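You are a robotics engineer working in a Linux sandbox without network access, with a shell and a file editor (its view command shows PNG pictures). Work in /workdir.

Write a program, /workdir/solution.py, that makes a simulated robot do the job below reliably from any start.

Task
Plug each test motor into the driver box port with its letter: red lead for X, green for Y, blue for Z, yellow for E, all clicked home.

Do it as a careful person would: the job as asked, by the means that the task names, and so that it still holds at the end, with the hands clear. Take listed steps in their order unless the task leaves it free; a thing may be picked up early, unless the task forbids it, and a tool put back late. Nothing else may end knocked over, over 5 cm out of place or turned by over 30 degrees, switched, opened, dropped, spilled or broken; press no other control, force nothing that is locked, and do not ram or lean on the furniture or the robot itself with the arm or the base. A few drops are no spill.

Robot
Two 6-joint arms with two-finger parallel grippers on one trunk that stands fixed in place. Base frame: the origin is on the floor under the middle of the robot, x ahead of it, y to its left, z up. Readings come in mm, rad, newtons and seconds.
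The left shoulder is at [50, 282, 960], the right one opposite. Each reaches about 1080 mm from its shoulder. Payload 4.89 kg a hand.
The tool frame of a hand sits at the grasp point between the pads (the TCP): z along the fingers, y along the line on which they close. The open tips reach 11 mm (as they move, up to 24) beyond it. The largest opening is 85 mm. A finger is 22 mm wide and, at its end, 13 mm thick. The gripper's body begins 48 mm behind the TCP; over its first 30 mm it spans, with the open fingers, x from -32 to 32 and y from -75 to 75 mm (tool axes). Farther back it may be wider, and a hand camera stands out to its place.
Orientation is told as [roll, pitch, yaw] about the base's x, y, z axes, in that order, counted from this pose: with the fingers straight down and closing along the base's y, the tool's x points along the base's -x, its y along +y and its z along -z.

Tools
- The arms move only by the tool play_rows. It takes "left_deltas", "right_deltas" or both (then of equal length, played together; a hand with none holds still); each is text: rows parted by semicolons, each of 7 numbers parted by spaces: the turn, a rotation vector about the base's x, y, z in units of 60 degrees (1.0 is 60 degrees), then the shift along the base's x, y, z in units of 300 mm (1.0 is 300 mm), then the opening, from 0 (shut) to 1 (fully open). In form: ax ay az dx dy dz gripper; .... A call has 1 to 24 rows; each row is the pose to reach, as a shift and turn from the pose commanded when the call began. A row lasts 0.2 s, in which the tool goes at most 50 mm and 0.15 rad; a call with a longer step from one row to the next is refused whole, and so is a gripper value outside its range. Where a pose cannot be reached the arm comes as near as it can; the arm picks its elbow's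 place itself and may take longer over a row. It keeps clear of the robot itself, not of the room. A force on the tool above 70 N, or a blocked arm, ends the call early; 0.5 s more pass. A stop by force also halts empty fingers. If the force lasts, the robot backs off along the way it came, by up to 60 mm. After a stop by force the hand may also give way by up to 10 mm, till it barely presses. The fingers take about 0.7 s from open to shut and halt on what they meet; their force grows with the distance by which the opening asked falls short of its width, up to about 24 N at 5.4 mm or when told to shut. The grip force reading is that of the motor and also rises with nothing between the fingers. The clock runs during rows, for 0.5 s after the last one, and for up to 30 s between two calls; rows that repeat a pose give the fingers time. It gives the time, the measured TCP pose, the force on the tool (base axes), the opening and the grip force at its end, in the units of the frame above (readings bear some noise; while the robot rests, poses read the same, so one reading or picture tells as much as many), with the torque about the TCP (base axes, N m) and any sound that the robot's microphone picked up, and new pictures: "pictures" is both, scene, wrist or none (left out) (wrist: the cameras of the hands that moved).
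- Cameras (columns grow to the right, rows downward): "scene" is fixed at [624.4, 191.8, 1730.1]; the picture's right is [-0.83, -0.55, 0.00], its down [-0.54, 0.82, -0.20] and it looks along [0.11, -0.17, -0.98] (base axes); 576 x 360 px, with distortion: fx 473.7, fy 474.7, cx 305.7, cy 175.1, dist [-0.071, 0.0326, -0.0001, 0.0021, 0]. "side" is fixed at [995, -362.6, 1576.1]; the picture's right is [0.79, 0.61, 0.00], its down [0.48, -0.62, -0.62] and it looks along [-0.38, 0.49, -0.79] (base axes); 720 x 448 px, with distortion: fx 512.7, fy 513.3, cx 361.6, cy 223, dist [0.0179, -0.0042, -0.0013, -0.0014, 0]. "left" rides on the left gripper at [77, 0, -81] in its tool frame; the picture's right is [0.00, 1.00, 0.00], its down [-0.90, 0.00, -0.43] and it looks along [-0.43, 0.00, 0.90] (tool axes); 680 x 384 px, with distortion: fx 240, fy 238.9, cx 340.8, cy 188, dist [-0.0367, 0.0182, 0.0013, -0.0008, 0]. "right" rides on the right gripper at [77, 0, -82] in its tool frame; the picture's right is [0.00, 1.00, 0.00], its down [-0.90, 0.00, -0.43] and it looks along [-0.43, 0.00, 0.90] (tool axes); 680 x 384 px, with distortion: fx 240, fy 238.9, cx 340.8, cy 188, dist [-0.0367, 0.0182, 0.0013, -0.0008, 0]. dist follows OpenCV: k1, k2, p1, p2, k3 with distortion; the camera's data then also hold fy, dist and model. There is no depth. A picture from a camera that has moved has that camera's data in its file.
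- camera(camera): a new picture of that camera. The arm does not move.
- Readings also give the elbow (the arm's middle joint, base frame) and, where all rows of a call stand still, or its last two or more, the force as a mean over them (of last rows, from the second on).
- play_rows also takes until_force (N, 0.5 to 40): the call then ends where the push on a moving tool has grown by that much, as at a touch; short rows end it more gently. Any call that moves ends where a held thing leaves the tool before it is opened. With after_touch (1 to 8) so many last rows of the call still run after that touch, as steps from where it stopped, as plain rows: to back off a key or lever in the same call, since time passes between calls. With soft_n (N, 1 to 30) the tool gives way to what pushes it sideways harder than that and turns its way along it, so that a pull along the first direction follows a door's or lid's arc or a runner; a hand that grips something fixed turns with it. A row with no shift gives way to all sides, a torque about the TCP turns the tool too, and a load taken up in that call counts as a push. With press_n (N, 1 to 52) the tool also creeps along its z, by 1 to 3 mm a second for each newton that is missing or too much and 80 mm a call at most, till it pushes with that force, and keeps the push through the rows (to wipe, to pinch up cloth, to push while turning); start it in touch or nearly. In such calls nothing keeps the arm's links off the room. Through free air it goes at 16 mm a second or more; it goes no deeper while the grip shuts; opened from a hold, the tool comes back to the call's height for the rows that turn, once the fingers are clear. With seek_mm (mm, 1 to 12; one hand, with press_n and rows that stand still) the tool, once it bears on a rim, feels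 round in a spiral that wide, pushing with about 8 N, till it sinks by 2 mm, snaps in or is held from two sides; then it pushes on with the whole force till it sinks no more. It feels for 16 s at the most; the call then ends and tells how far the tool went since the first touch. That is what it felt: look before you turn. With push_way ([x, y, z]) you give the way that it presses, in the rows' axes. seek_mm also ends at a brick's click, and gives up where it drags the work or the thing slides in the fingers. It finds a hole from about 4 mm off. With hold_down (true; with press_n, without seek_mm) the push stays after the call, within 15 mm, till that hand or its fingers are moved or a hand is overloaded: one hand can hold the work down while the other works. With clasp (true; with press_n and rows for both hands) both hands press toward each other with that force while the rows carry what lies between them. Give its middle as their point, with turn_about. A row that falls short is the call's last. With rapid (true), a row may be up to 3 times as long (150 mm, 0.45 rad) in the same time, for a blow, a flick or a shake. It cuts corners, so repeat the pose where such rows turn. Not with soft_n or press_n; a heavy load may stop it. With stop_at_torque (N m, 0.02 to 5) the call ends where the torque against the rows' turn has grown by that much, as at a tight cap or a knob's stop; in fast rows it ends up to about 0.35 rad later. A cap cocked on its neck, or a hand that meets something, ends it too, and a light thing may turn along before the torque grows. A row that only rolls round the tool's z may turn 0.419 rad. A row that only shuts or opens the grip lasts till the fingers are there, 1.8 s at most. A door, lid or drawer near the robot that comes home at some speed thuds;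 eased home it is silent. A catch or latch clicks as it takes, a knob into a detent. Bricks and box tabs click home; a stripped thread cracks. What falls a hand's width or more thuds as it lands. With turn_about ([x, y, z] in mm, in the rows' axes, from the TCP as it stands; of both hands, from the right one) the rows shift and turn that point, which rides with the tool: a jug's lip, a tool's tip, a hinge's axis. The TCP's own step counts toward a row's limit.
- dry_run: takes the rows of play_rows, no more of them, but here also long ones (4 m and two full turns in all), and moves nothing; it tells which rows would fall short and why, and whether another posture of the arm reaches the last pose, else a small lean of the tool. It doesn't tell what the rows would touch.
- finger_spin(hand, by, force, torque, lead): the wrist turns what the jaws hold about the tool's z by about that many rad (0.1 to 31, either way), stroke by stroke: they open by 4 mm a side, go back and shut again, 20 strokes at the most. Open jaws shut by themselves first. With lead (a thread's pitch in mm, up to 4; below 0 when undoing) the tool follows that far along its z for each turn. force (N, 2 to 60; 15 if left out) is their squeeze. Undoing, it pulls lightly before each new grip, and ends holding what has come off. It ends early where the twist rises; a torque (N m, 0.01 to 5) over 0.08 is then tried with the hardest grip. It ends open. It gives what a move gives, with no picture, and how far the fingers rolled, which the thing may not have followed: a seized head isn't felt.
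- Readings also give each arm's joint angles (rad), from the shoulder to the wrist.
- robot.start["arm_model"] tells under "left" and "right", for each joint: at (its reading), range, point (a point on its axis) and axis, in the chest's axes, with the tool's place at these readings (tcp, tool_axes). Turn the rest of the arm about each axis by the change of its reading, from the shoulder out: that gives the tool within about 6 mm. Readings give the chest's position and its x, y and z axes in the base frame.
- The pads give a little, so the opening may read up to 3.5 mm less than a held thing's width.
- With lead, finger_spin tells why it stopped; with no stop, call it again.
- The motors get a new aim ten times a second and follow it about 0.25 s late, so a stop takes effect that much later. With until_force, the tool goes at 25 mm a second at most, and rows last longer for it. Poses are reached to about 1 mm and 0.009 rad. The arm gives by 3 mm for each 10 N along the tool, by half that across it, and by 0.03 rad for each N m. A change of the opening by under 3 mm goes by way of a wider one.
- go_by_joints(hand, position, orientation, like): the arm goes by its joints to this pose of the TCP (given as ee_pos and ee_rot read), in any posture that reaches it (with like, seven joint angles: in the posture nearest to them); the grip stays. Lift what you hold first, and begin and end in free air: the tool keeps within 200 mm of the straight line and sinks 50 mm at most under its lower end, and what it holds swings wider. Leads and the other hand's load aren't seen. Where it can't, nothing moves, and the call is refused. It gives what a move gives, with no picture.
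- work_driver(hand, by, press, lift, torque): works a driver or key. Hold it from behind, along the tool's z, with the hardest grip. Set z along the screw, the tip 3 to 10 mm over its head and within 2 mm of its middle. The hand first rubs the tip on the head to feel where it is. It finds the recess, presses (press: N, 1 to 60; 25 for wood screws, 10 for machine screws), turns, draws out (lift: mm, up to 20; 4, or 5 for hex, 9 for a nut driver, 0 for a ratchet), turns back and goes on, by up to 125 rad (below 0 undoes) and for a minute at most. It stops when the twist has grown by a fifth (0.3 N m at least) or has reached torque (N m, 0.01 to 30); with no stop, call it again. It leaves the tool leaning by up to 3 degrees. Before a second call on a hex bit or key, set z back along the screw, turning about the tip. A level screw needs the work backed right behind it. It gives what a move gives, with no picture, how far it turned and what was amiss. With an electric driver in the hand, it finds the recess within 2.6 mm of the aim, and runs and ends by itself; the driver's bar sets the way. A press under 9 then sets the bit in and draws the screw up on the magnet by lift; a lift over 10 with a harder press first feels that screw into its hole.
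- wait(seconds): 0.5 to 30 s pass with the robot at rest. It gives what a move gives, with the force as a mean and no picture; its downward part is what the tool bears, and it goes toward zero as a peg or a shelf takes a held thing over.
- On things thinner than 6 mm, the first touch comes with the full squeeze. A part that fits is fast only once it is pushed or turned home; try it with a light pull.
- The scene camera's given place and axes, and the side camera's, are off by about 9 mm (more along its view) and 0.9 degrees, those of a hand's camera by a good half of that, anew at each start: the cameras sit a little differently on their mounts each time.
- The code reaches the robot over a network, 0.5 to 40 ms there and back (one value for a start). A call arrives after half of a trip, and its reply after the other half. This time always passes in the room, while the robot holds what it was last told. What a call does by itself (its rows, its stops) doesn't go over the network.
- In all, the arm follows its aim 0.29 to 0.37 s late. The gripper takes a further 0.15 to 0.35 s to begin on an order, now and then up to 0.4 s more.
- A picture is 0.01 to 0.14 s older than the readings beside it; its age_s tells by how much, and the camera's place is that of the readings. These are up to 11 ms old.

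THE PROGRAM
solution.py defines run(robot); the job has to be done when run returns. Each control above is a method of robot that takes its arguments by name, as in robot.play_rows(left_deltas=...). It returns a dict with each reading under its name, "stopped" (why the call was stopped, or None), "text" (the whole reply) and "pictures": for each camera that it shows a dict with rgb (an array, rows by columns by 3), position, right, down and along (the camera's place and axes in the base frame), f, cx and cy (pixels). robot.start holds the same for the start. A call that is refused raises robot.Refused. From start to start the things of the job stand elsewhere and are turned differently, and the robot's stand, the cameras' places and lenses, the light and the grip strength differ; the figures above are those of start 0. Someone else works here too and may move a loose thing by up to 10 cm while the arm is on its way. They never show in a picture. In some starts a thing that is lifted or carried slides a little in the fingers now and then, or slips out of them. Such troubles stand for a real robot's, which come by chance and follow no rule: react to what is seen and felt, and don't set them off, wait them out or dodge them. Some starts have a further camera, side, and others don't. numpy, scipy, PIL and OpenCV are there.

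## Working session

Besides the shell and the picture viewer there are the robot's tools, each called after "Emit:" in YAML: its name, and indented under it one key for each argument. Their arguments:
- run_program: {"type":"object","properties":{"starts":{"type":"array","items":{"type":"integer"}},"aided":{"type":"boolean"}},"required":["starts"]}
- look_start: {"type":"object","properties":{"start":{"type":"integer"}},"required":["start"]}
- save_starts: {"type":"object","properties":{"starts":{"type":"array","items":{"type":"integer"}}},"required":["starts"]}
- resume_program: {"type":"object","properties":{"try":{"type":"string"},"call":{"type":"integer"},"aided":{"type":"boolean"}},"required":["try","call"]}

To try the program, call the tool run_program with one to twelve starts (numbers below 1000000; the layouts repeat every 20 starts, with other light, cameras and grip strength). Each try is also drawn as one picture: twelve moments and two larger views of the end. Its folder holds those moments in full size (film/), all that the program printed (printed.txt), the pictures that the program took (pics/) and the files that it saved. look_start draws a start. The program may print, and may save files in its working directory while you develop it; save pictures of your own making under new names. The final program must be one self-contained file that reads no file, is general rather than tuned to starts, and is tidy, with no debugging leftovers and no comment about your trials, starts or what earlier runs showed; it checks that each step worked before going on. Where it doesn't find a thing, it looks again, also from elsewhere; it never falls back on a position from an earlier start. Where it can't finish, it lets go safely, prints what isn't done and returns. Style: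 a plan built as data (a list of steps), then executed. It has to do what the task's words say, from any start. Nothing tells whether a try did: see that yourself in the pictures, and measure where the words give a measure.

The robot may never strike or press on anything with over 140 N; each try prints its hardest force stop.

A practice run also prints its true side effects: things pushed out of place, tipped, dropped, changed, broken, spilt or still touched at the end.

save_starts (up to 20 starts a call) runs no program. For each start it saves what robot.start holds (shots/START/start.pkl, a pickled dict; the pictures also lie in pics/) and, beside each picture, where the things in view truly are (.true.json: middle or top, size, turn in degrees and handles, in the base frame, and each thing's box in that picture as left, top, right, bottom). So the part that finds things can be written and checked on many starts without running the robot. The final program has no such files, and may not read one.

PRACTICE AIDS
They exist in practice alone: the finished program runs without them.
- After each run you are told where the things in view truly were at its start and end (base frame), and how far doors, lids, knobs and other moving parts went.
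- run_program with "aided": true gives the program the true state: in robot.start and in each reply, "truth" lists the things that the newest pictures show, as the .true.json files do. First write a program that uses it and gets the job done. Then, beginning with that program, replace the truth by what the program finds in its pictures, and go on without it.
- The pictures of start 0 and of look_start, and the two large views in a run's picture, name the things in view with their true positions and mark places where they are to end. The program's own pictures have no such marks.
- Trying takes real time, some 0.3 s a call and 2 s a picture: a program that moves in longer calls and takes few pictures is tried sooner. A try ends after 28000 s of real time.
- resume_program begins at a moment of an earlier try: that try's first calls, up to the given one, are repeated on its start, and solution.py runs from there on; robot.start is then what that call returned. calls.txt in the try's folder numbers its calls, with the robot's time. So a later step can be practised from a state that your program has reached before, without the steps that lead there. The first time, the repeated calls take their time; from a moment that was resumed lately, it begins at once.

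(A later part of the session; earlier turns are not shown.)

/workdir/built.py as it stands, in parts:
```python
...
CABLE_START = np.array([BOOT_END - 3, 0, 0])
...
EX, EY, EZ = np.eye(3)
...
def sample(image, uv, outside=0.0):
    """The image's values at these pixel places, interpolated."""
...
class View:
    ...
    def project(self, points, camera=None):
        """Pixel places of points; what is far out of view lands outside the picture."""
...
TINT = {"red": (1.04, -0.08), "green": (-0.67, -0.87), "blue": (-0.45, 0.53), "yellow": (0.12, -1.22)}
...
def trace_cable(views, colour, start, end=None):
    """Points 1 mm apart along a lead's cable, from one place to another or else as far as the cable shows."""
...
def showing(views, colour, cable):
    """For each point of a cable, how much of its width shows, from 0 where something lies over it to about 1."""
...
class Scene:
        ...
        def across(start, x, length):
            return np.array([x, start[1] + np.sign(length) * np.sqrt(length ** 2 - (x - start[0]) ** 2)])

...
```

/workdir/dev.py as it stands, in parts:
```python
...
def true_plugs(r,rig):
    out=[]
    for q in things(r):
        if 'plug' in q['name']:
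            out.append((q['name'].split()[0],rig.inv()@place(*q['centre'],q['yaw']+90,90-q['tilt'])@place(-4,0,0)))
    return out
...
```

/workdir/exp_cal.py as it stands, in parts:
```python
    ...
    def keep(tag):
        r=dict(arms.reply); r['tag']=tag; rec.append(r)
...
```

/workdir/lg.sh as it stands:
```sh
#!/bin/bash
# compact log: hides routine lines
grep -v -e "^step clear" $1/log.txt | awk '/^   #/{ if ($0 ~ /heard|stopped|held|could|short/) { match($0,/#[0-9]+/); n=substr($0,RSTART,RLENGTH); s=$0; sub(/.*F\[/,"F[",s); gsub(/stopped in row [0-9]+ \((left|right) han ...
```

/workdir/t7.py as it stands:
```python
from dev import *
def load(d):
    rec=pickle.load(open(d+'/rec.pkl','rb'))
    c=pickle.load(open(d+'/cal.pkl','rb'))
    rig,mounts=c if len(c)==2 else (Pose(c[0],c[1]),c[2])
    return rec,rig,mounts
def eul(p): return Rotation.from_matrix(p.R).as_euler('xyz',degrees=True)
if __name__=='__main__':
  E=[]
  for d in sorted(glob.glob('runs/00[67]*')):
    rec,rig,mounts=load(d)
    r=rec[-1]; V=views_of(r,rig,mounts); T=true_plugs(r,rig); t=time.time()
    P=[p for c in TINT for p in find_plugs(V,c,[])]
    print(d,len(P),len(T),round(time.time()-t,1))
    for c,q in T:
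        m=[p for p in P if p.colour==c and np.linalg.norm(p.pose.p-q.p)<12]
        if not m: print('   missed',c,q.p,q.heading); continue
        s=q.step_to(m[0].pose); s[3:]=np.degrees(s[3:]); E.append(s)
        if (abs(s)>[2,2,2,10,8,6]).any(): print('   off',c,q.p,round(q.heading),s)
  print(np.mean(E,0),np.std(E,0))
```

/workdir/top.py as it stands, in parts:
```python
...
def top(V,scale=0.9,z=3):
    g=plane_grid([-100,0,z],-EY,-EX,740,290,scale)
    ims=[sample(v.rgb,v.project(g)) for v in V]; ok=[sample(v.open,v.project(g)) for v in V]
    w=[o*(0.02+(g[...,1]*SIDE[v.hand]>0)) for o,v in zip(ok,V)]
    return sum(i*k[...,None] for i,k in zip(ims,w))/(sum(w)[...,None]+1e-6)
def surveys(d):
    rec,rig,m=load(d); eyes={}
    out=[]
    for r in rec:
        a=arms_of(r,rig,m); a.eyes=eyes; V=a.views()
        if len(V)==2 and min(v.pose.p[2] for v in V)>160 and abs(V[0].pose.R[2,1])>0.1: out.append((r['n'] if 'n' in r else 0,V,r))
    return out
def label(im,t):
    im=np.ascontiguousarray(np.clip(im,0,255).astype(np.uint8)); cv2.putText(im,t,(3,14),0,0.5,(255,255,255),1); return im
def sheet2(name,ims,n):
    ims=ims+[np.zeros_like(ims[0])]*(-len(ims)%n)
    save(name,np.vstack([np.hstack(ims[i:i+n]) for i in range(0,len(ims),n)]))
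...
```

```bash
cd /workdir && ./lg.sh runs/015_start116 | grep -v -e "in hand" -e "^ aim" -e "^ pushed" -e "^ closer" -e touched -e seek_mm -e "TOUCH $" | cut -c1-200 | head -120; python top.py runs/015_start116 0 340
```

```text
survey  r(-10 -63 7|-81) r(-133 285 5|108) g(-69 -292 5|-100) g(-211 1 7|161) b(-13 95 6|71) b(-124 -260 6|-102) y(-24 168 5|83) y(-157 -176 6|-110) ['b<r', 'g<b', 'r<y', 'y<g']
step save green None
 sides ('right', '(-209.3 0.5 5.3|162 -20 0)', 27.0, 0.9, None)
to [-195.    95.8    6. ]
survey  r(-10 -63 7|-81) r(-133 285 5|109) g(-68 -255 6|-80) g(-194 95 6|110) b(-13 95 6|71) b(-124 -259 7|-97) y(-24 168 5|82) y(-156 -176 6|-110) ['b<r', 'g<b', 'r<y', 'y<g']
step park yellow None
 sides ('left', '(-24.8 166.2 7.6|80 -20 -8)', 22.0, 3.32, None)
survey  r(-10 -63 7|-81) r(-133 285 5|108) g(-68 -255 6|-80) g(-194 94 7|110) b(-13 95 6|70) b(-125 -259 6|-97) y(-24 168 5|82) y(-156 -176 6|-109) ['b<r', 'g<b', 'r<y', 'y<g']
 ends ('left', '(-24.5 167.6 9.3|-9 0 0)', 32.0, 0.36, None)
to [-79.1 207.9   6. ]
survey  r(-10 -63 7|-81) r(-133 285 5|108) g(-68 -255 6|-80) g(-194 94 7|112) b(-13 95 6|70) b(-125 -259 6|-97) y(-78 209 5|84) y(-148 -158 7|-111) ['b<r', 'g<b', 'r<y', 'y<g']
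 sides ('right', '(-147.8 -156.8 5.3|-110 -20 0)', 27.0, 0.35, None)
to [-176.  -156.5    6. ]
survey  r(-10 -63 7|-81) r(-133 284 6|108) g(-68 -256 5|-80) g(-190 93 7|121) b(-14 95 6|70) b(-125 -259 6|-96) y(-78 200 6|81) y(-174 -158 7|-104) ['b<r', 'g<b', 'r<y', 'y<g']
 sides ('left', '(-79.0 197.5 5.3|78 -20 0)', 27.0, 0.1, None)
to [-195.  219.    6.]
survey  r(-9 -66 6|-81) r(-132 282 6|114) g(-68 -255 6|-80) g(-194 95 7|106) b(-13 95 6|71) b(-125 -259 6|-97) y(-196 221 6|98) y(-171 -147 7|-105) ['b<r', 'g<b', 'y<g']
step park red None
 ends ('left', '(-15.3 -67.3 9.3|9 -7 0)', 32.0, 3.18, None)
to [-78.5 -86.5   6. ]
survey  r(-78 -88 6|-81) r(-132 283 5|106) g(-68 -254 6|-79) g(-194 96 7|107) b(-13 95 6|70) b(-125 -257 7|-96) y(-196 222 6|98) y(-171 -146 7|-104) ['b<r', 'g<b', 'y<g']
 sides ('right', '(-78.5 -86.9 7.3|-80 -12 -0)', 27.0, 1.87, None)
to [-205.   -88.2    6. ]
survey  r(-134 278 5|85) r(-204 -89 7|-102) g(-68 -256 5|-80) g(-194 95 7|107) b(-13 95 6|69) b(-125 -259 6|-97) y(-196 222 6|100) y(-171 -147 7|-105) ['g<b', 'g<r', 'y<g', 'y<r']
 sides ('left', '(-134.3 275.1 5.3|83 -20 0)', 27.0, 0.05, None)
to [-167.   287.6    6. ]
survey  r(-168 290 5|89) r(-203 -82 7|-93) g(-68 -256 6|-79) g(-194 95 6|106) b(-13 95 6|70) b(-125 -259 6|-97) y(-196 221 6|99) y(-171 -147 6|-104) ['g<b', 'g<r', 'y<g', 'y<r']
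step park blue None
 ends ('left', '(-19.6 96.9 9.3|-20 -7 0)', 32.0, 2.86, None)
to [-68.1 114.8   6. ]
survey  r(-168 290 5|89) r(-203 -82 7|-93) g(-68 -256 6|-80) g(-194 95 6|105) b(-67 114 6|72) b(-123 -252 6|-97) y(-196 221 6|99) y(-171 -147 6|-104) ['g<b', 'g<r', 'y<g', 'y<r']
 sides ('left', '(-67.6 111.9 5.3|70 -20 0)', 27.0, 0.13, None)
to [-167.   153.5    6. ]
survey  r(-169 287 6|88) r(-202 -82 7|-94) g(-68 -255 7|-80) g(-198 94 7|108) b(-124 -216 7|-83) b(-167 153 7|97) y(-198 221 6|95) y(-171 -147 7|-104) ['g<b', 'g<r', 'g<y', 'y<b', 'y<g', 'y<r']
 sides ('right', '(-124.6 -214.5 5.3|-82 -20 0)', 27.0, 0.15, None)
to [-195.  -223.7    6. ]
survey  r(-169 288 5|88) r(-202 -82 7|-94) g(-68 -255 6|-80) g(-198 94 6|109) b(-164 148 6|92) b(-195 -224 7|-98) y(-171 -146 7|-104) y(-197 222 5|99) ['g<b', 'g<r', 'y<b', 'y<g', 'y<r']
step free green port Y
step free green motor Y
step plug green port Y
 sides ('right', '(-68.7 -253.4 6.7|-79 -28 0)', 27.0, 1.26, None)
survey pY r(-168 289 6|81) r(-214 -81 7|-92) g(-198 110 7|100) b(-167 145 7|77) b(-195 -223 7|-98) y(-198 221 6|101) y(-171 -147 7|-105) ['g<b', 'g<r', 'y<b', 'y<g', 'y<r']
step plug green motor Y
 cable None
 sides ('left', '(-166.6 143.6 7.3|79 -12 0)', 27.0, 1.74, None)
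to [-141.8  145.3    6. ]
survey pY r(-168 289 5|82) r(-213 -81 6|-97) g(-202 110 7|84) b(-143 146 6|79) b(-195 -222 6|-89) y(-198 221 6|100) y(-171 -148 6|-103) ['g<b', 'g<r', 'y<b', 'y<g', 'y<r']
 sides ('left', '(-202.4 108.4 7.3|87 -12 0)', 27.0, 1.03, None)
survey pYmY r(-170 293 5|81) r(-196 -56 7|-118) b(-133 152 7|100) b(-195 -214 6|-99) y(-196 221 7|112) y(-170 -144 7|-104) ['r<b', 'y<b', 'y<r']
step park blue None
 sides ('left', '(-132.3 149.6 7.3|100 -12 0)', 27.0, 1.06, None)
to [-205.   164.3    6. ]
survey pYmY r(-168 302 6|99) r(-172 -61 8|-108) b(-188 -158 7|-112) b(-206 175 7|127) y(-195 220 7|112) y(-167 -144 7|-102) ['b<r', 'r<b', 'r<y', 'y<b', 'y<r']
  MISMATCH green (-12.8 20.3 27.8|-3 3 0)
step save blue None
 sides ('left', '(-204.6 172.6 5.3|127 -20 0)', 27.0, 0.88, None)
to [-205.   295.1    6. ]
survey pYmY r(-171 338 5|87) r(-173 -28 7|-103) b(-169 -61 8|-100) b(-206 295 7|108) y(-194 221 6|114) y(-166 -144 7|-101) ['b<r', 'r<b', 'r<y', 'y<b', 'y<r']
  MISMATCH green (-12.8 20.3 27.8|-4 3 0)
step park yellow None
 sides ('right', '(-166.1 -142.7 5.3|-102 -20 -0)', 27.0, 0.15, None)
to [-195.  -156.7    6. ]
survey pYmY r(-171 337 5|95) r(-175 -29 7|-106) b(-169 -63 8|-101) b(-205 295 7|107) y(-185 198 6|107) y(-194 -160 7|-100) ['b<r', 'b<y', 'r<b', 'y<b', 'y<r']
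  MISMATCH green (-12.8 20.3 27.8|-4 3 0)
 sides ('right', '(-194.4 -158.4 5.3|-100 -20 0)', 27.0, 0.09, None)
to [-205. -179.    6.]
survey pYmY r(-170 337 5|95) r(-176 -29 7|-106) b(-204 294 7|108) b(-169 -63 7|-99) y(-177 176 6|104) y(-203 -182 6|-104) ['b<r', 'b<y', 'r<b', 'y<b', 'y<r']
  MISMATCH green (-12.8 20.3 27.8|-4 3 0)
 sides ('left', '(-176.3 174.2 7.3|104 -12 0)', 27.0, 1.04, None)
to [-195.   195.5    6. ]
survey pYmY r(-170 335 5|97) r(-181 -29 8|-113) b(-204 293 9|101) b(-164 -62 8|-102) y(-195 198 6|95) y(-196 -168 7|-109) ['b<r', 'r<b', 'y<b', 'y<r']
  MISMATCH green (-12.8 20.3 27.7|-4 2 0)
  MISMATCH blue (-170.7 -61.7 6.6|-94 0 0)
step park red None
 sides ('left', '(-179.6 -28.4 12.6|-113 -28 8)', 27.0, 4.01, None)
to [-205.   -41.2    6. ]
survey pYmY r(-166 312 5|106) r(-203 -44 7|-116) b(-202 291 9|104) b(-164 -63 8|-102) y(-195 197 6|100) y(-196 -167 8|-109) ['b<y', 'r<b', 'y<b', 'y<r']
  MISMATCH blue (-171.5 -61.7 6.6|-97 0 0)
 sides ('left', '(-202.4 -42.8 5.3|-117 -20 0)', 27.0, 1.67, None)
survey pYmY r(-166 312 5|105) r(-203 -44 7|-117) b(-201 292 9|109) b(-164 -62 8|-103) y(-195 197 6|99) y(-196 -167 7|-109) ['r<b', 'y<b', 'y<r']
  MISMATCH blue (-171.5 -61.7 6.6|-97 0 0)
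 ends ('left', '(-203.5 -44.6 9.3|-27 0 0)', 32.0, 0.45, None)
to [-228.1  -44.3    6. ]
survey pYmY r(-162 300 5|106) r(-225 -43 7|-129) b(-202 291 9|104) b(-163 -62 9|-102) y(-195 196 6|101) y(-196 -168 7|-109) ['r<b', 'y<b', 'y<r']
  MISMATCH blue (-171.4 -60.7 6.8|-98 3 0)
step save red None
 sides ('left', '(-224.3 -41.7 5.3|-128 -20 0)', 27.0, 0.74, None)
to [-205.   -75.1    6. ]
survey pYmY r(-155 282 5|106) r(-204 -74 7|-113) b(-202 293 7|112) y(-195 196 6|100) y(-196 -167 7|-109) ['y<r']
  MISMATCH blue (-169.4 -60.7 6.7|-98 1 0)
step park red None
 sides ('left', '(-154.3 279.2 5.3|105 -20 -0)', 27.0, 0.56, None)
to [-167.  317.    6.]
survey pYmY r(-169 322 5|88) r(-183 -40 8|-110) b(-202 299 6|111) y(-195 196 6|100) y(-196 -167 7|-111) ['y<r']
  MISMATCH blue (-169.3 -60.7 6.6|-99 0 0)
 sides ('right', '(-182.7 -38.7 7.3|-109 -12 0)', 27.0, 1.49, None)
survey pYmY r(-169 322 5|88) r(-183 -40 8|-111) b(-202 295 8|111) y(-195 196 6|101) y(-196 -167 7|-110) ['y<r']
  MISMATCH blue (-169.3 -60.7 6.6|-99 0 0)
 ends None
survey pYmY r(-169 323 4|96) r(-183 -40 7|-111) b(-203 299 6|110) y(-195 196 6|102) y(-196 -167 8|-109) ['y<r']
  MISMATCH red (-168.2 319.3 6.6|92 0 0)
  MISMATCH blue (-169.3 -60.7 6.6|-99 0 0)
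step free red port X
step free red motor X
step plug red port X
 sides ('left', '(-168.7 317.7 5.3|93 -20 0)', 22.0, 1.68, None)
survey pXpYmY r(-185 -46 8|-115) b(-201 299 6|110) y(-195 196 6|102) y(-196 -167 8|-110) ['y<r']
  MISMATCH blue (-169.3 -61.7 6.6|-99 0 0)
step plug red motor X
 sides ('right', '(-184.2 -43.3 7.3|-115 -12 0)', 27.0, 1.65, None)
survey pXpYmY r(-185 -47 8|-116) b(-201 298 7|111) y(-195 196 6|103) y(-196 -166 8|-110) ['y<r']
  MISMATCH blue (-169.3 -61.7 6.6|-99 0 0)
 ends None
survey pXpYmY r(-185 -47 8|-116) b(-201 298 6|110) y(-195 196 6|103) y(-196 -167 7|-111) ['y<r']
  MISMATCH blue (-169.3 -61.7 6.6|-99 0 0)
 cable None
step free red motor X
step plug red motor X
 sides ('right', '(-185.0 -45.8 7.3|-116 -12 0)', 27.0, 1.67, None)
survey pXpYmY r(-185 -48 8|-115) b(-201 292 8|108) y(-195 196 6|104) y(-196 -166 7|-110) ['y<r']
```

View /workdir/v/a.png

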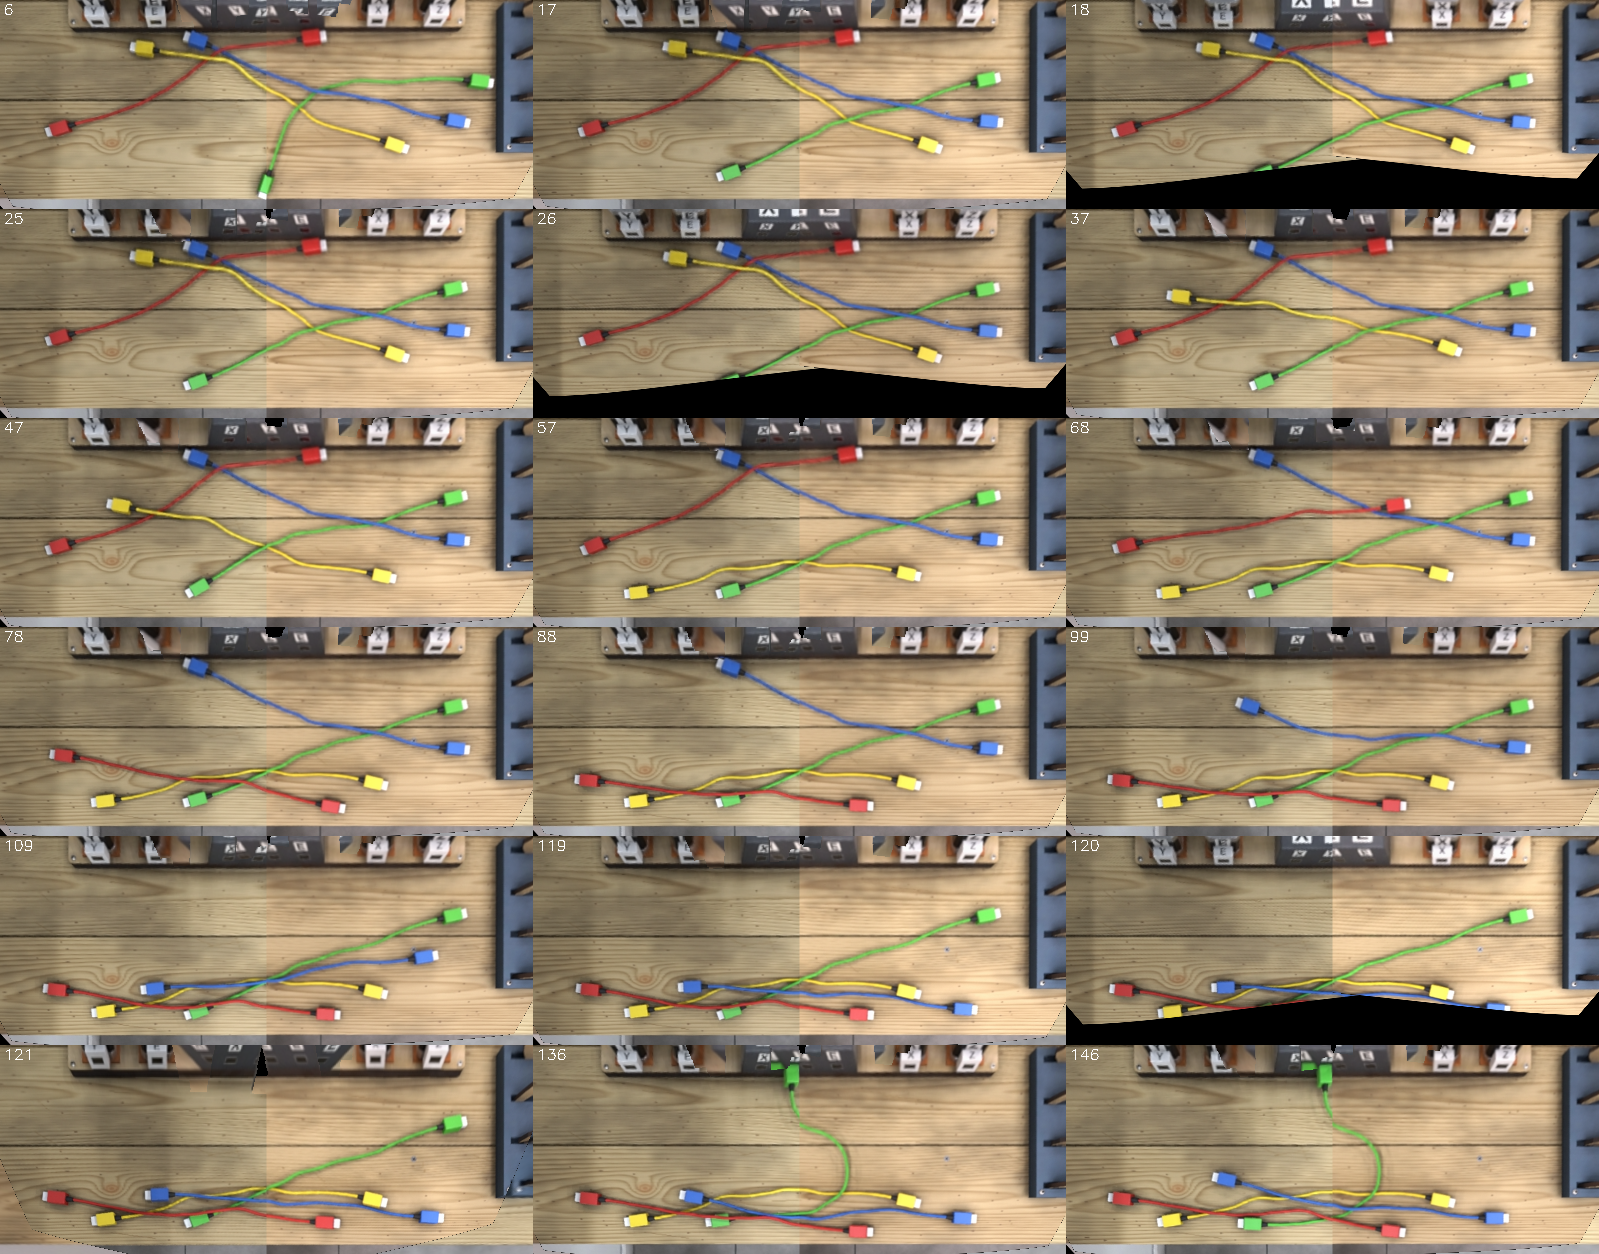

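```bash
cd /workdir && cat > t24.py <<'E'
from top import *
first={}
for d in sorted(glob.glob('runs/0*_start*')):
    s=int(d.split('start')[-1])
    if os.path.exists(d+'/rec.pkl') and os.path.exists(d+'/cal.pkl') and int(d[5:8])>=6: first.setdefault(s%20,[]).append(d)
ims=[]; keep={}
for k in range(20):
    for d in first.get(k,[])[::-1]:
        try: S=surveys(d)
        except Exception as e: continue
        if S:
            n,V,r=S[min(1,len(S)-1)]
            if n>8: continue
            ims.append(label(top(V,0.62),str(k))); keep[k]=(d,n); break
sheet2('a',ims,4); print(keep)
E
python t24.py; cat t18.py
```

```text
{0: ('runs/015_start100', 6), 1: ('runs/015_start101', 6), 2: ('runs/015_start102', 6), 3: ('runs/008_start63', 5), 4: ('runs/008_start64', 5), 5: ('runs/015_start105', 6), 6: ('runs/015_start106', 6), 7: ('runs/014_start87', 1), 8: ('runs/015_start108', 6), 10: ('runs/015_start110', 6), 11: ('runs/015_start111', 6), 13: ('runs/015_start113', 6), 15: ('runs/015_start115', 6), 16: ('runs/015_start116', 6), 19: ('runs/015_start119', 6)}
from top import *
ims=[]
for d in sorted(glob.glob('runs/010*')):
    n,V,r=surveys(d)[1]; rec,rig,m=load(d); a=arms_of(r,rig,m); a.robot.start=pickle.load(open('shots/0/start.pkl','rb'))
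    S=[Socket(nm+' '+l,LEAD_OF[l],y) for nm,ls,ys in(('port','XYZE',PORT_Y),('motor','YEXZ',MOTOR_Y)) for l,y in zip(ls,ys)]
    j=Job(a,S); t=time.time(); j.scene=Scene(a,S,V,[p for c in TINT for p in find_plugs(V,c,[])]); t1=time.time(); plan=j.make_plan()
    print(d[-2:],len(j.scene.loose),sorted(x[0]+'<'+y[0] for x,y in j.scene.under),[s.action[:2]+s.colour[0] for s in plan],[(p.pose.p[:2].round(),round(float(c),1),s.p[:2].round(),bool(j.side_grasp(p,s))) for p in j.scene.plugs(plan[0].colour) for c,s in [j.scene.lane_for(p)]],round(t1-t,1),round(time.time()-t1,1))
```

View /workdir/v/a.png

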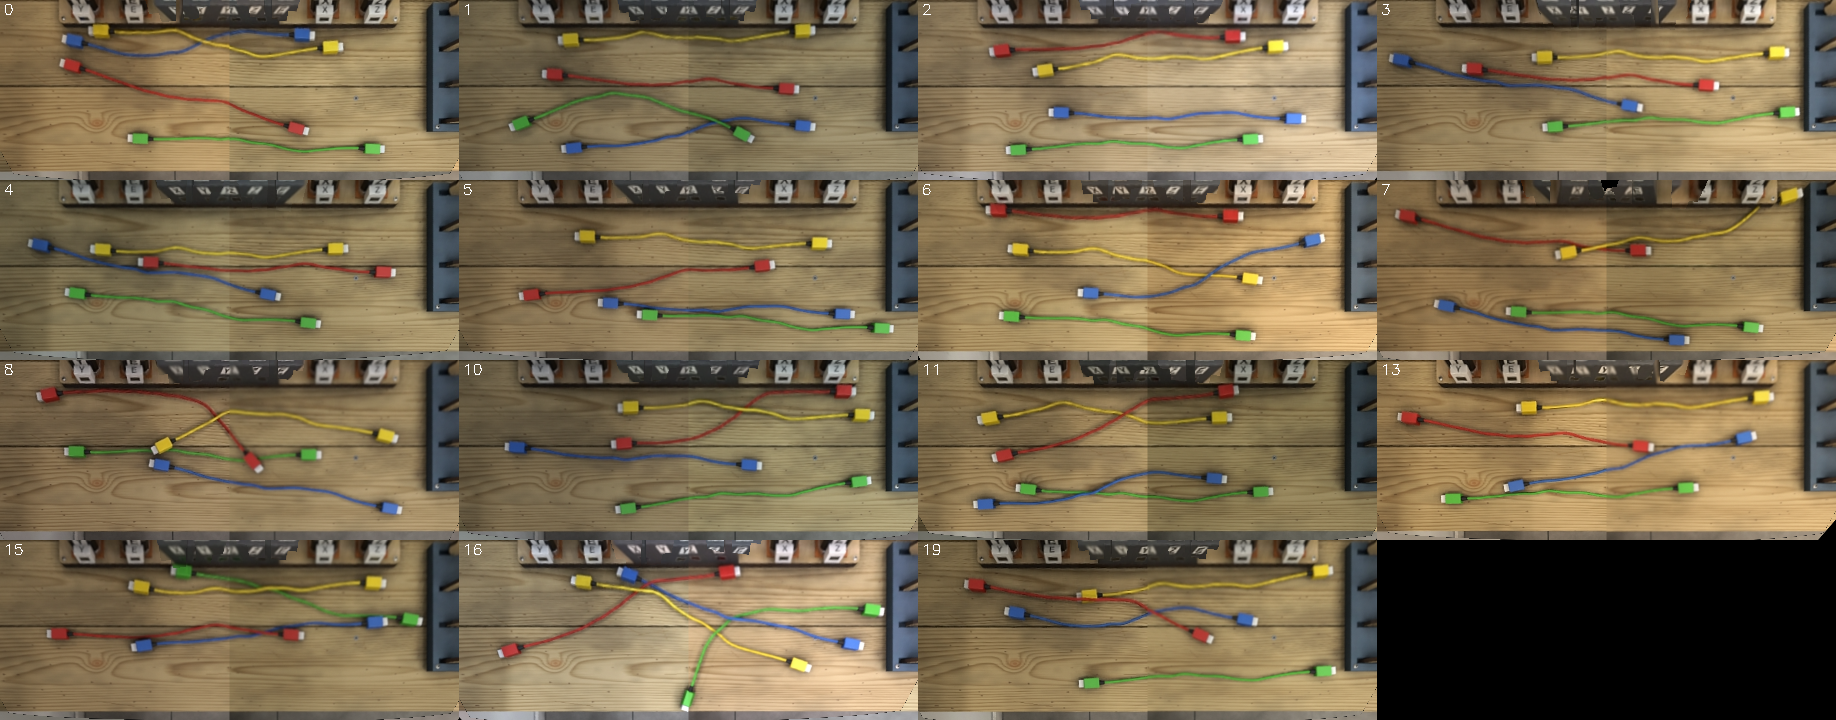

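```bash
cd /workdir && for a in "110 357" "110 277" "110 200" "110 122" "101 111" "119 202" "101 77" "101 215" "119 121" "116 505"; do set -- $a; awk -v n="#$2" '$1==n{f=1;next} f&&/in hand/{print substr($0,1,170); exit}' runs/015_start$1/log.txt; done; ./lg.sh runs/015_start111 | grep -v -e "in hand" -e "^ aim" -e "^ pushed" -e "^ closer" -e touched -e seek_mm -e "TOUCH $" -e "out of reach" -e "step free"| cut -c1-180 | head -90; python top.py runs/015_start111 0 400
```

```text
 in hand yellow (-200.8 -170.9 6.0|-104 -0 0) -> (-200.5 -169.6 5.3|-104 1 0) true (-201.1 -170.0 5.7|-104 -1 0) rel (-0.0 -0.0 -1.0|0 21 0)
 in hand yellow (-176.6 -178.5 6.0|-104 -0 -0) -> (-176.3 -177.2 5.3|-104 1 -0) true (-177.1 -178.1 5.7|-104 0 0) rel (0.4 0.0 0.6|0 21 -0)
 in hand yellow (-190.5 -227.2 6.0|-96 0 -0) -> (-190.3 -225.5 5.2|-96 1 -0) true (-190.7 -227.0 5.7|-96 0 0) rel (-0.3 0.0 0.7|0 21 -0)
 in hand red (-212.5 -137.7 6.0|-93 0 0) -> (-212.7 -138.3 6.2|-93 0 0) true (-212.8 -136.9 6.0|-93 3 0) rel (0.8 -0.2 -2.1|0 13 0)
 in hand red (-193.7 -272.9 6.0|-101 -0 0) -> (-193.6 -272.8 6.0|-101 -1 -0) true (-193.3 -272.9 6.0|-100 0 0) rel (1.6 0.1 -0.5|-0 19 -0)
 in hand yellow (-203.3 -201.5 6.0|-92 -0 0) -> (-203.2 -201.3 6.2|-92 -1 -0) true (-203.3 -202.9 6.1|-91 0 0) rel (-0.4 0.1 1.1|-0 19 -0)
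 in hand yellow (-75.1 -168.8 6.0|-91 -0 0) -> (-75.0 -168.4 6.1|-91 -0 -0) true (-75.1 -169.7 6.0|-90 0 0) rel (1.2 0.1 -0.0|-0 20 -0)
 in hand green (-148.4 -96.2 6.0|-119 0 0) -> (-148.7 -96.8 6.2|-119 1 0) true (-148.2 -96.3 7.5|-119 7 0) rel (1.9 -0.0 -2.3|0 13 -0)
 in hand red (-166.1 -193.2 5.9|-85 -0 -8) -> (-165.9 -193.6 5.8|-85 0 -8) true (-164.8 -193.9 6.1|-84 0 0) rel (1.1 0.2 -4.4|-0 12 -0)
 in hand yellow (-150.5 -152.2 6.0|-95 -0 0) -> (-150.4 -151.5 6.5|-95 -3 0) true (-150.8 -152.7 6.5|-95 -1 0) rel (0.2 0.0 -2.3|-0 17 -0)
survey  r(-8 -127 6|-83) r(-109 229 5|104) g(-164 191 6|82) g(-168 -182 6|-89) b(-147 -108 6|-96) b(-187 258 6|97) y(-50 252 5|102) y(-50 -116 6|-88) ['g<b', 'r<y', 'y<r']
step park blue None
 sides ('right', '(-146.7 -105.0 5.3|-95 -20 0)', 27.0, 0.05, None)
to [-205.  -119.2    6. ]
survey  r(-7 -126 5|-83) r(-109 230 5|104) g(-163 192 5|82) g(-168 -182 5|-86) b(-187 253 6|94) b(-205 -119 6|-92) y(-50 253 5|101) y(-50 -116 6|-88) ['r<y', 'y<r']
step park red None
step park yellow None
 sides ('right', '(-49.9 -113.1 5.3|-88 -20 0)', 27.0, 1.54, None)
to [-186.  -257.4    6. ]
survey  r(-9 -127 6|-75) r(-111 228 6|100) g(-164 191 6|82) g(-168 -181 6|-85) b(-187 253 6|87) b(-205 -119 7|-91) y(-79 96 6|71) y(-186 -260 7|-108) []
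 sides ('left', '(-79.1 94.2 7.3|70 -12 0)', 27.0, 1.11, None)
to [-186.   117.9    6. ]
survey  r(-57 -88 7|-21) r(-141 188 6|42) g(-165 192 5|81) g(-168 -182 5|-89) b(-187 252 6|84) b(-205 -119 7|-89) y(-184 118 6|90) y(-185 -254 6|-89) ['b<r', 'g<r', 'g<y', 'y<r']
step plug red motor X
 sides ('right', '(-57.6 -87.4 5.3|-22 -20 0)', 27.0, 0.1, None)
survey mX r(-153 159 6|79) g(-168 -182 6|-85) g(-178 170 6|122) b(-187 252 6|84) b(-204 -119 7|-91) y(-150 97 7|92) y(-185 -267 7|-83) ['g<r', 'y<r']
step plug red port X
 cable ('right', '(-115.4 -41.9 0.5|-60 0 0)', 18.0, 4.66, '(-96.1 -251.0 14.5|-85 0 0)')
   #65 F[-0.7  0.6  0.6] o16.1   ['heard: pop']
survey  r(-32 -195 6|20) r(-112 -52 8|96) g(-142 -74 7|-169) g(-166 -198 6|-171) b(-187 252 6|83) b(-205 -119 7|-92) y(-92 -80 7|50) y(-202 -374 8|-58) ['g<r', 'y<r']
  MISMATCH yellow (-203.1 -377.3 5.5|-59 0 0)
 cable ('right', '(-116.3 -152.6 0.5|80 0 0)', 18.0, 8.69, '(-134.0 -251.0 14.5|80 0 0)')
survey  r(-41 -192 6|30) r(-118 -141 8|71) g(-142 -74 6|-163) g(-166 -198 6|-171) b(-187 252 6|83) b(-205 -119 6|-92) y(-88 -82 6|41) y(-204 -384 3|-60) ['g<r']
  MISMATCH yellow (-204.1 -378.3 5.5|-60 0 0)
 sides ('left', '(-118.7 -142.0 7.3|69 -12 0)', 27.0, 1.97, None)
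survey pX r(-58 -177 7|-69) g(-130 -47 6|-166) g(-167 -169 6|166) b(-187 252 6|83) b(-205 -119 7|-93) y(-85 -78 6|31) y(-204 -375 7|-65) ['g<r', 'y<g', 'y<r']
  MISMATCH yellow (-204.7 -379.1 5.5|-66 0 0)
step save green None
 sides ('left', '(-127.4 -46.1 5.3|-166 -20 0)', 27.0, 1.03, None)
to [-167.   313.7    6. ]
survey pX r(-58 -152 4|-66) g(-133 45 7|152) g(-166 -167 7|177) b(-184 247 10|82) b(-205 -119 6|-92) y(-86 -78 5|32) y(-205 -379 6|-67) ['y<r']
  MISMATCH blue (-187.2 251.3 5.5|85 0 0)
step save green None
 ends ('left', '(-132.8 45.0 9.3|61 0 0)', 32.0, 0.74, None)
survey pX r(-59 -152 5|-66) g(-132 46 7|151) g(-166 -166 7|177) b(-186 251 8|82) b(-205 -119 6|-92) y(-86 -77 6|30) y(-205 -378 7|-67) ['r<g', 'y<g', 'y<r']
step save green None
 sides ('right', '(-130.5 46.1 7.9|157 -20 -8)', 27.0, 3.28, None)
survey pX r(-59 -153 6|-69) g(-133 44 8|153) g(-166 -167 6|176) b(-187 252 6|90) b(-205 -119 7|-92) y(-85 -78 6|31) y(-204 -376 7|-66) ['g<r', 'r<g', 'y<r']
step plug red motor X
 sides ('right', '(-59.7 -151.2 7.3|-69 -12 0)', 27.0, 1.18, None)
survey pXmX g(-126 35 9|152) g(-165 -167 6|176) b(-187 252 6|84) b(-205 -119 7|-92) y(-85 -78 6|30) y(-203 -376 7|-66) []
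step park green None
 sides ('right', '(-122.7 34.1 6.2|150 -12 0)', 27.0, 1.82, None)
to [-150.6   54.9    6. ]
survey pXmX g(-153 58 8|139) g(-166 -169 7|172) b(-187 252 6|83) b(-205 -119 7|-92) y(-85 -78 6|30) y(-203 -376 7|-66) []
 sides ('left', '(-152.4 57.3 5.3|139 -20 0)', 27.0, 0.99, None)
to [-167.  314.    6.]
survey pXmX g(-166 305 9|91) g(-130 -64 8|-92) b(-187 252 7|83) b(-205 -119 7|-92) y(-87 -67 6|27) y(-205 -374 8|-77) []
  MISMATCH yellow (-206.1 -378.9 5.5|-75 0 0)
step park yellow None
 sides ('right', '(-88.3 -67.8 5.3|26 -20 0)', 27.0, 0.51, None)
to [-167.     1.7    6. ]
survey pXmX g(-114 -74 7|-91) g(-166 293 6|107) b(-187 252 6|83) b(-205 -119 7|-92) y(-166 5 8|91) y(-198 -352 6|-115) []
 sides ('left', '(-165.8 2.3 7.5|90 -20 0)', 27.0, 0.05, None)
to [-167.    25.2    6. ]
survey pXmX g(-113 -74 7|-91) g(-165 293 6|107) b(-187 252 6|83) b(-205 -119 7|-92) y(-165 29 8|93) y(-188 -330 6|-113) []
 sides ('left', '(-164.7 28.9 5.3|94 -20 0)', 27.0, 0.05, None)
to [-167.    47.3    6. ]
survey pXmX g(-114 -75 7|-91) g(-166 293 5|108) b(-187 252 6|83) b(-205 -119 7|-92) y(-165 48 8|93) y(-180 -311 7|-113) []
 sides ('left', '(-164.9 48.1 5.3|90 -20 0)', 27.0, 0.05, None)
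to [-167.    66.6    6. ]
survey pXmX g(-114 -74 7|-90) g(-165 293 5|108) b(-187 252 6|83) b(-205 -119 7|-92) y(-166 67 7|94) y(-173 -294 7|-110) []
 sides ('left', '(-166.5 66.8 5.3|91 -20 0)', 27.0, 0.05, None)
to [-167.    84.4    6. ]
survey pXmX g(-114 -74 7|-89) g(-166 293 5|108) b(-187 252 6|83) b(-205 -119 7|-93) y(-166 85 7|94) y(-167 -277 7|-108) []
step park yellow None
 sides ('left', '(-165.5 83.8 5.3|93 -20 0)', 27.0, 0.06, None)
to [-167.   100.9    6. ]
survey pXmX g(-114 -74 7|-90) g(-166 294 4|108) b(-187 253 5|83) b(-205 -119 7|-92) y(-166 101 5|92) y(-163 -265 6|-107) []
 sides ('right', '(-163.1 -262.0 5.3|-105 -20 0)', 27.0, 0.07, None)
to [-167.  -277.3    6. ]
survey pXmX g(-114 -75 7|-89) g(-166 294 5|108) b(-187 253 5|83) b(-205 -119 7|-92) y(-158 85 6|94) y(-166 -279 6|-99) []
 sides ('left', '(-158.1 84.5 5.3|93 -20 -0)', 27.0, 0.06, None)
to [-167.    98.7    6. ]
survey pXmX g(-114 -75 7|-90) g(-166 293 5|108) b(-187 253 5|83) b(-205 -119 7|-92) y(-165 98 6|92) y(-162 -267 6|-106) []
 sides ('right', '(-162.2 -263.8 5.3|-105 -20 0)', 27.0, 0.07, None)
to [-167.  -279.9    6. ]
survey pXmX g(-114 -75 7|-90) g(-166 292 6|107) b(-187 252 6|83) b(-205 -119 7|-92) y(-157 82 7|92) y(-167 -281 7|-99) []
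 sides ('left', '(-156.7 80.9 5.3|92 -20 -0)', 27.0, 0.06, None)
to [-167.    96.5    6. ]
survey pXmX g(-114 -75 7|-90) g(-166 293 5|107) b(-187 252 6|83) b(-205 -119 7|-92) y(-167 96 6|93) y(-163 -268 6|-107) []
step park green None
 sides ('right', '(-113.9 -73.2 7.3|-89 -12 0)', 27.0, 1.13, None)
to [-167.   -85.3    6. ]
survey pXmX g(-166 286 6|86) g(-167 -85 7|-92) b(-187 252 6|83) b(-205 -119 7|-92) y(-163 -268 6|-106) y(-166 96 6|96) []
step plug yellow port E
 sides ('right', '(-162.7 -265.2 5.3|-104 -20 0)', 27.0, 0.07, None)
survey pXpEmX g(-167 288 6|84) g(-167 -83 6|-91) b(-187 252 6|83) b(-205 -119 7|-93) y(-164 108 6|107) []
step plug yellow motor E
 cable ('left', '(-140.3 53.8 0.5|-58 0 0)', 18.0, 1.02, '(-108.7 2.8 14.5|-58 0 0)')
```

View /workdir/v/a.png

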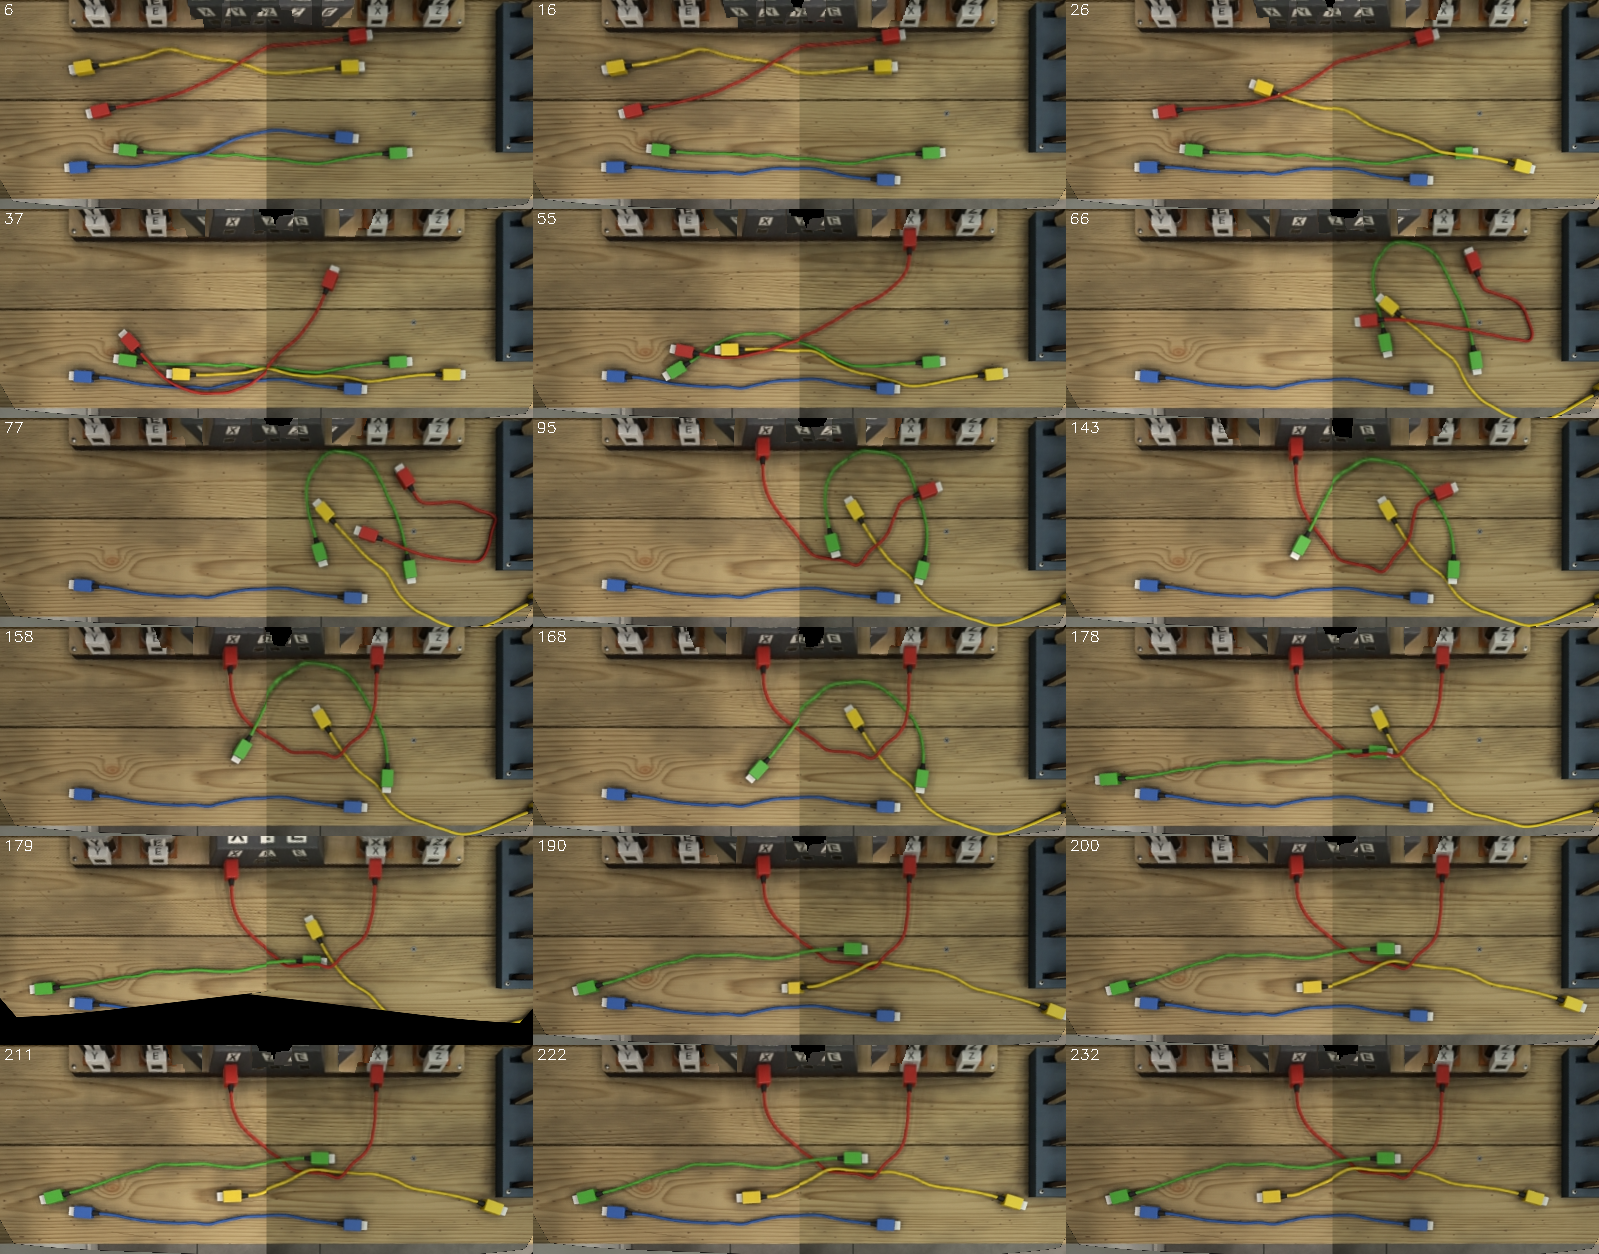

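```bash
cd /workdir && cat > t25.py <<'E'
from top import *
# cache first surveys: views + plugs + cables
out=[]
for d in sorted(glob.glob('runs/0*_start*')):
    if int(d[5:8])<6 or not os.path.exists(d+'/cal.pkl') or not os.path.exists(d+'/rec.pkl'): continue
    try: S=surveys(d)
    except Exception as e: continue
    if not S or S[0][0]>8 or int(d[5:8])==14: continue
    n,V,r=S[0]; rec,rig,m=load(d)
    if 'truth' not in r: continue
    T=true_plugs(r,rig)
    if len(T)!=8: continue
    cables={c:trace_cable(V,c,*[q(CABLE_START) for k,q in T if k==c]) for c in TINT}
    for v in V: v.cache={}
    out.append((d,V,T,cables))
pickle.dump(out,open('firsts.pkl','wb')); print(len(out))
E
time python t25.py
cat > t26.py <<'E'
from top import *
def tint(rgb):
    logs=np.log(rgb+10); return logs[...,::2]-logs[...,1:2]
def strip(view,cable):
    run=np.gradient(cable,axis=0); across=np.cross(EZ,run)/np.linalg.norm(run,axis=1)[:,None]
    return tint(sample(view.rgb,view.project(cable[:,None]+np.arange(-7,7.1,0.5)[:,None]*across[:,None])))
def share(t,a,b): return (t-b)@(a-b)/((a-b)@(a-b))
def least(V,cables,a,b):
    near=cdist(cables[a][:,:2],cables[b][:,:2]).min(axis=1)<5
    near[:4]=near[-4:]=False
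    if not near.any(): return None
    res=[]
    for v in V:
        t=strip(v,cables[a]); wood=np.median(t[:,[0,-1]].reshape(-1,2),axis=0)
        own=np.array(TINT[a]); oth=np.array(TINT[b])
        s=np.minimum(share(t,own,wood),share(t,own,oth)).max(axis=1)
        res.append(s[near].min()/np.median(s))
    return np.mean(res),res
L={}
for d,V,T,cables in pickle.load(open('firsts.pkl','rb')):
    k=int(d.split('start')[-1])%20
    for a,b in itertools.combinations(TINT,2):
        x,y=least(V,cables,a,b),least(V,cables,b,a)
        if x and y:
            sh={c:showing(V,c,cables[c]) for c in (a,b)}
            old=[sh[p][4:-4][cdist(cables[p][4:-4,:2],cables[q][:,:2]).min(axis=1)<7].min(initial=1) for p,q in((a,b),(b,a))]
            L.setdefault((k,a[0]+b[0],round(float(cdist(cables[a],cables[b]).min()))>1),[]).append('%.2f/%.2f(%.1f/%.1f)'%(x[0],y[0],*old))
for k in sorted(L): print(k,*L[k][:7])
E
python t26.py
```

```text
40
(0, 'by', False) -0.14/0.69(0.0/0.4) -0.17/0.68(0.0/0.6) -0.16/0.61(0.0/0.5)
(1, 'gb', False) 0.99/0.15(0.8/0.0) 1.01/0.10(0.8/0.0) 0.99/0.11(0.7/0.0)
(6, 'by', False) nan/nan(1.0/1.0) 0.89/-0.17(0.7/0.0) 0.91/-0.05(0.8/0.0) 0.88/-0.16(0.7/0.0)
(6, 'gb', False) nan/nan(1.0/1.0)
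(6, 'gy', False) nan/nan(1.0/1.0)
(6, 'rb', False) nan/nan(1.0/1.0)
(6, 'rg', False) nan/nan(1.0/1.0)
(6, 'ry', False) nan/nan(1.0/1.0)
(7, 'ry', False) -0.01/1.02(0.0/0.9) -0.00/1.05(0.0/0.9)
(8, 'ry', False) -0.21/1.03(0.0/0.9) -0.14/1.02(0.0/1.0) -0.22/0.95(0.0/0.9)
(10, 'ry', False) -0.15/1.12(0.0/1.0) -0.07/1.18(0.0/1.0) -0.06/1.13(0.0/1.0)
(11, 'gb', False) -0.00/1.01(0.0/0.8) 0.01/1.01(0.0/0.8) 0.06/1.02(0.0/0.8)
(11, 'ry', False) 0.87/0.16(0.5/0.0) 0.82/0.32(0.1/0.0) 0.84/0.17(0.2/0.0)
(15, 'gy', False) 0.36/1.03(0.0/1.0) 0.32/1.09(0.0/1.0) 0.31/1.07(0.0/1.0)
(15, 'rb', False) 1.04/-0.01(0.8/0.0) 1.02/-0.01(0.8/0.0) 1.07/-0.01(0.9/0.0)
(16, 'gb', False) -0.01/1.06(0.0/0.9) 0.02/1.06(0.0/0.9) -0.03/1.07(0.0/0.9)
(16, 'gy', False) 1.12/0.45(0.9/0.0) 1.08/0.38(0.9/0.0) 1.14/0.44(1.0/0.0)
(16, 'rb', False) 1.02/-0.11(0.8/0.0) 1.03/-0.10(0.9/0.0) 0.99/-0.13(0.8/0.0)
(16, 'ry', False) -0.06/0.96(0.0/1.0) -0.06/1.06(0.0/1.0) -0.06/1.07(0.0/1.0)
(19, 'rb', False) 1.04/-0.06(0.8/0.0) 1.05/-0.04(0.8/0.0) 1.07/-0.03(0.8/0.0)
real	0m56.350s
user	0m37.239s
sys	0m18.644s
/workdir/t26.py:17: RuntimeWarning: invalid value encountered in scalar divide
  res.append(s[near].min()/np.median(s))
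```

```bash
cd /workdir && cat mkexp.py; cat e1.py | head -20; sed -n '50,58p' runs/015_start111/calls.txt | cut -c1-150; grep -n "#55 " runs/015_start111/log.txt | cut -c1-200
```

```text
import sys,glob,pickle,numpy as np
d,body=sys.argv[1],open(sys.argv[2]).read()
c=pickle.load(open(d+'/cal.pkl','rb'))
rec=pickle.load(open(d+'/rec.pkl','rb'))
st=pickle.load(open('shots/0/start.pkl','rb'))
src=''.join(open(f).read() for f in sorted(glob.glob('src/[a-z]_*.py')))
src+=f'''
def _setup(robot):
    robot.start.setdefault("arm_model", {st["arm_model"]!r})
    a=Arms(robot); a.frame=Pose(np.array({c[0].tolist()}),np.array({c[1].tolist()})); a.mounts={{k:np.array(v) for k,v in { {k:v.tolist() for k,v in c[2].items()} }.items()}}
    _A[0]=a
    return a
'''+body+'''
def run(robot):
    try: exp(_setup(robot))
    finally:
        pickle.dump(_REC, open("rec.pkl", "wb")); pickle.dump((_A[0].frame.p, _A[0].frame.R, _A[0].mounts), open("cal.pkl", "wb"))
'''
open('solution.py','w').write(src)
def exp(a):
    h='left'
    socks=[Socket(n+' '+l,LEAD_OF[l],y) for n,ys,ls in (('port',PORT_Y,'XYZE'),('motor',MOTOR_Y,'YEXZ')) for y,l in zip(ys,ls)]
    j=Job(a,socks); j.survey()
    plug=j.scene.plugs('yellow')[0]
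    g=j.scene.by_sides(plug,plug.pose,[h]); held=j.take(plug,g,plug.pose)
    def tr(): a.look(h); _say('   true',[ _e(t[1]) for t in _truth('yellow')])
    def press(way,n,rows=24):
        a.move({h:[a.pose(h)]},rest=rows-1,press_n=n,push_way=list(a.frame.R@np.array(way,float)/np.linalg.norm(way)))
    A=np.array([2,-245,0.]); d=np.array([-0.4,0.35,0.85]); d/=np.linalg.norm(d)
    R=turn(100,-20)
    a.move({'right':[place(-260,-400,230)]}); a.move({h:[a.pose(h).shifted([0,-40,60]),Pose(A+d*270,R)]},pace=25)
    a.move({h:[Pose(A+d*370,R)]},pace=4,until_force=8); tr()
    for n in (20,30,40,50,52):
        press(d,n,12); tr()
        if a.opening(h)<10 or np.linalg.norm(a.force(h))<8: break
50 134.8 s play_rows
51 142.6 s play_rows
52 143.9 s play_rows
53 145.9 s play_rows
54 147.3 s play_rows
55 149.5 s play_rows
56 156.0 s play_rows
57 156.8 s play_rows
58 158.0 s play_rows
81:   #55 149.5 l(-105.2 97.4 200.6|-0 0 -10) off [-0.2 -2.6  0.6] F[ 0.3 -0.6  0.3] o21.9 r(-106.2 -99.3 201.0|-0 0 10) off [-1.2  0.7  1. ] F[-0.5  0.1  0.2] o22.7 {'pictures': 'wrist'}  
```

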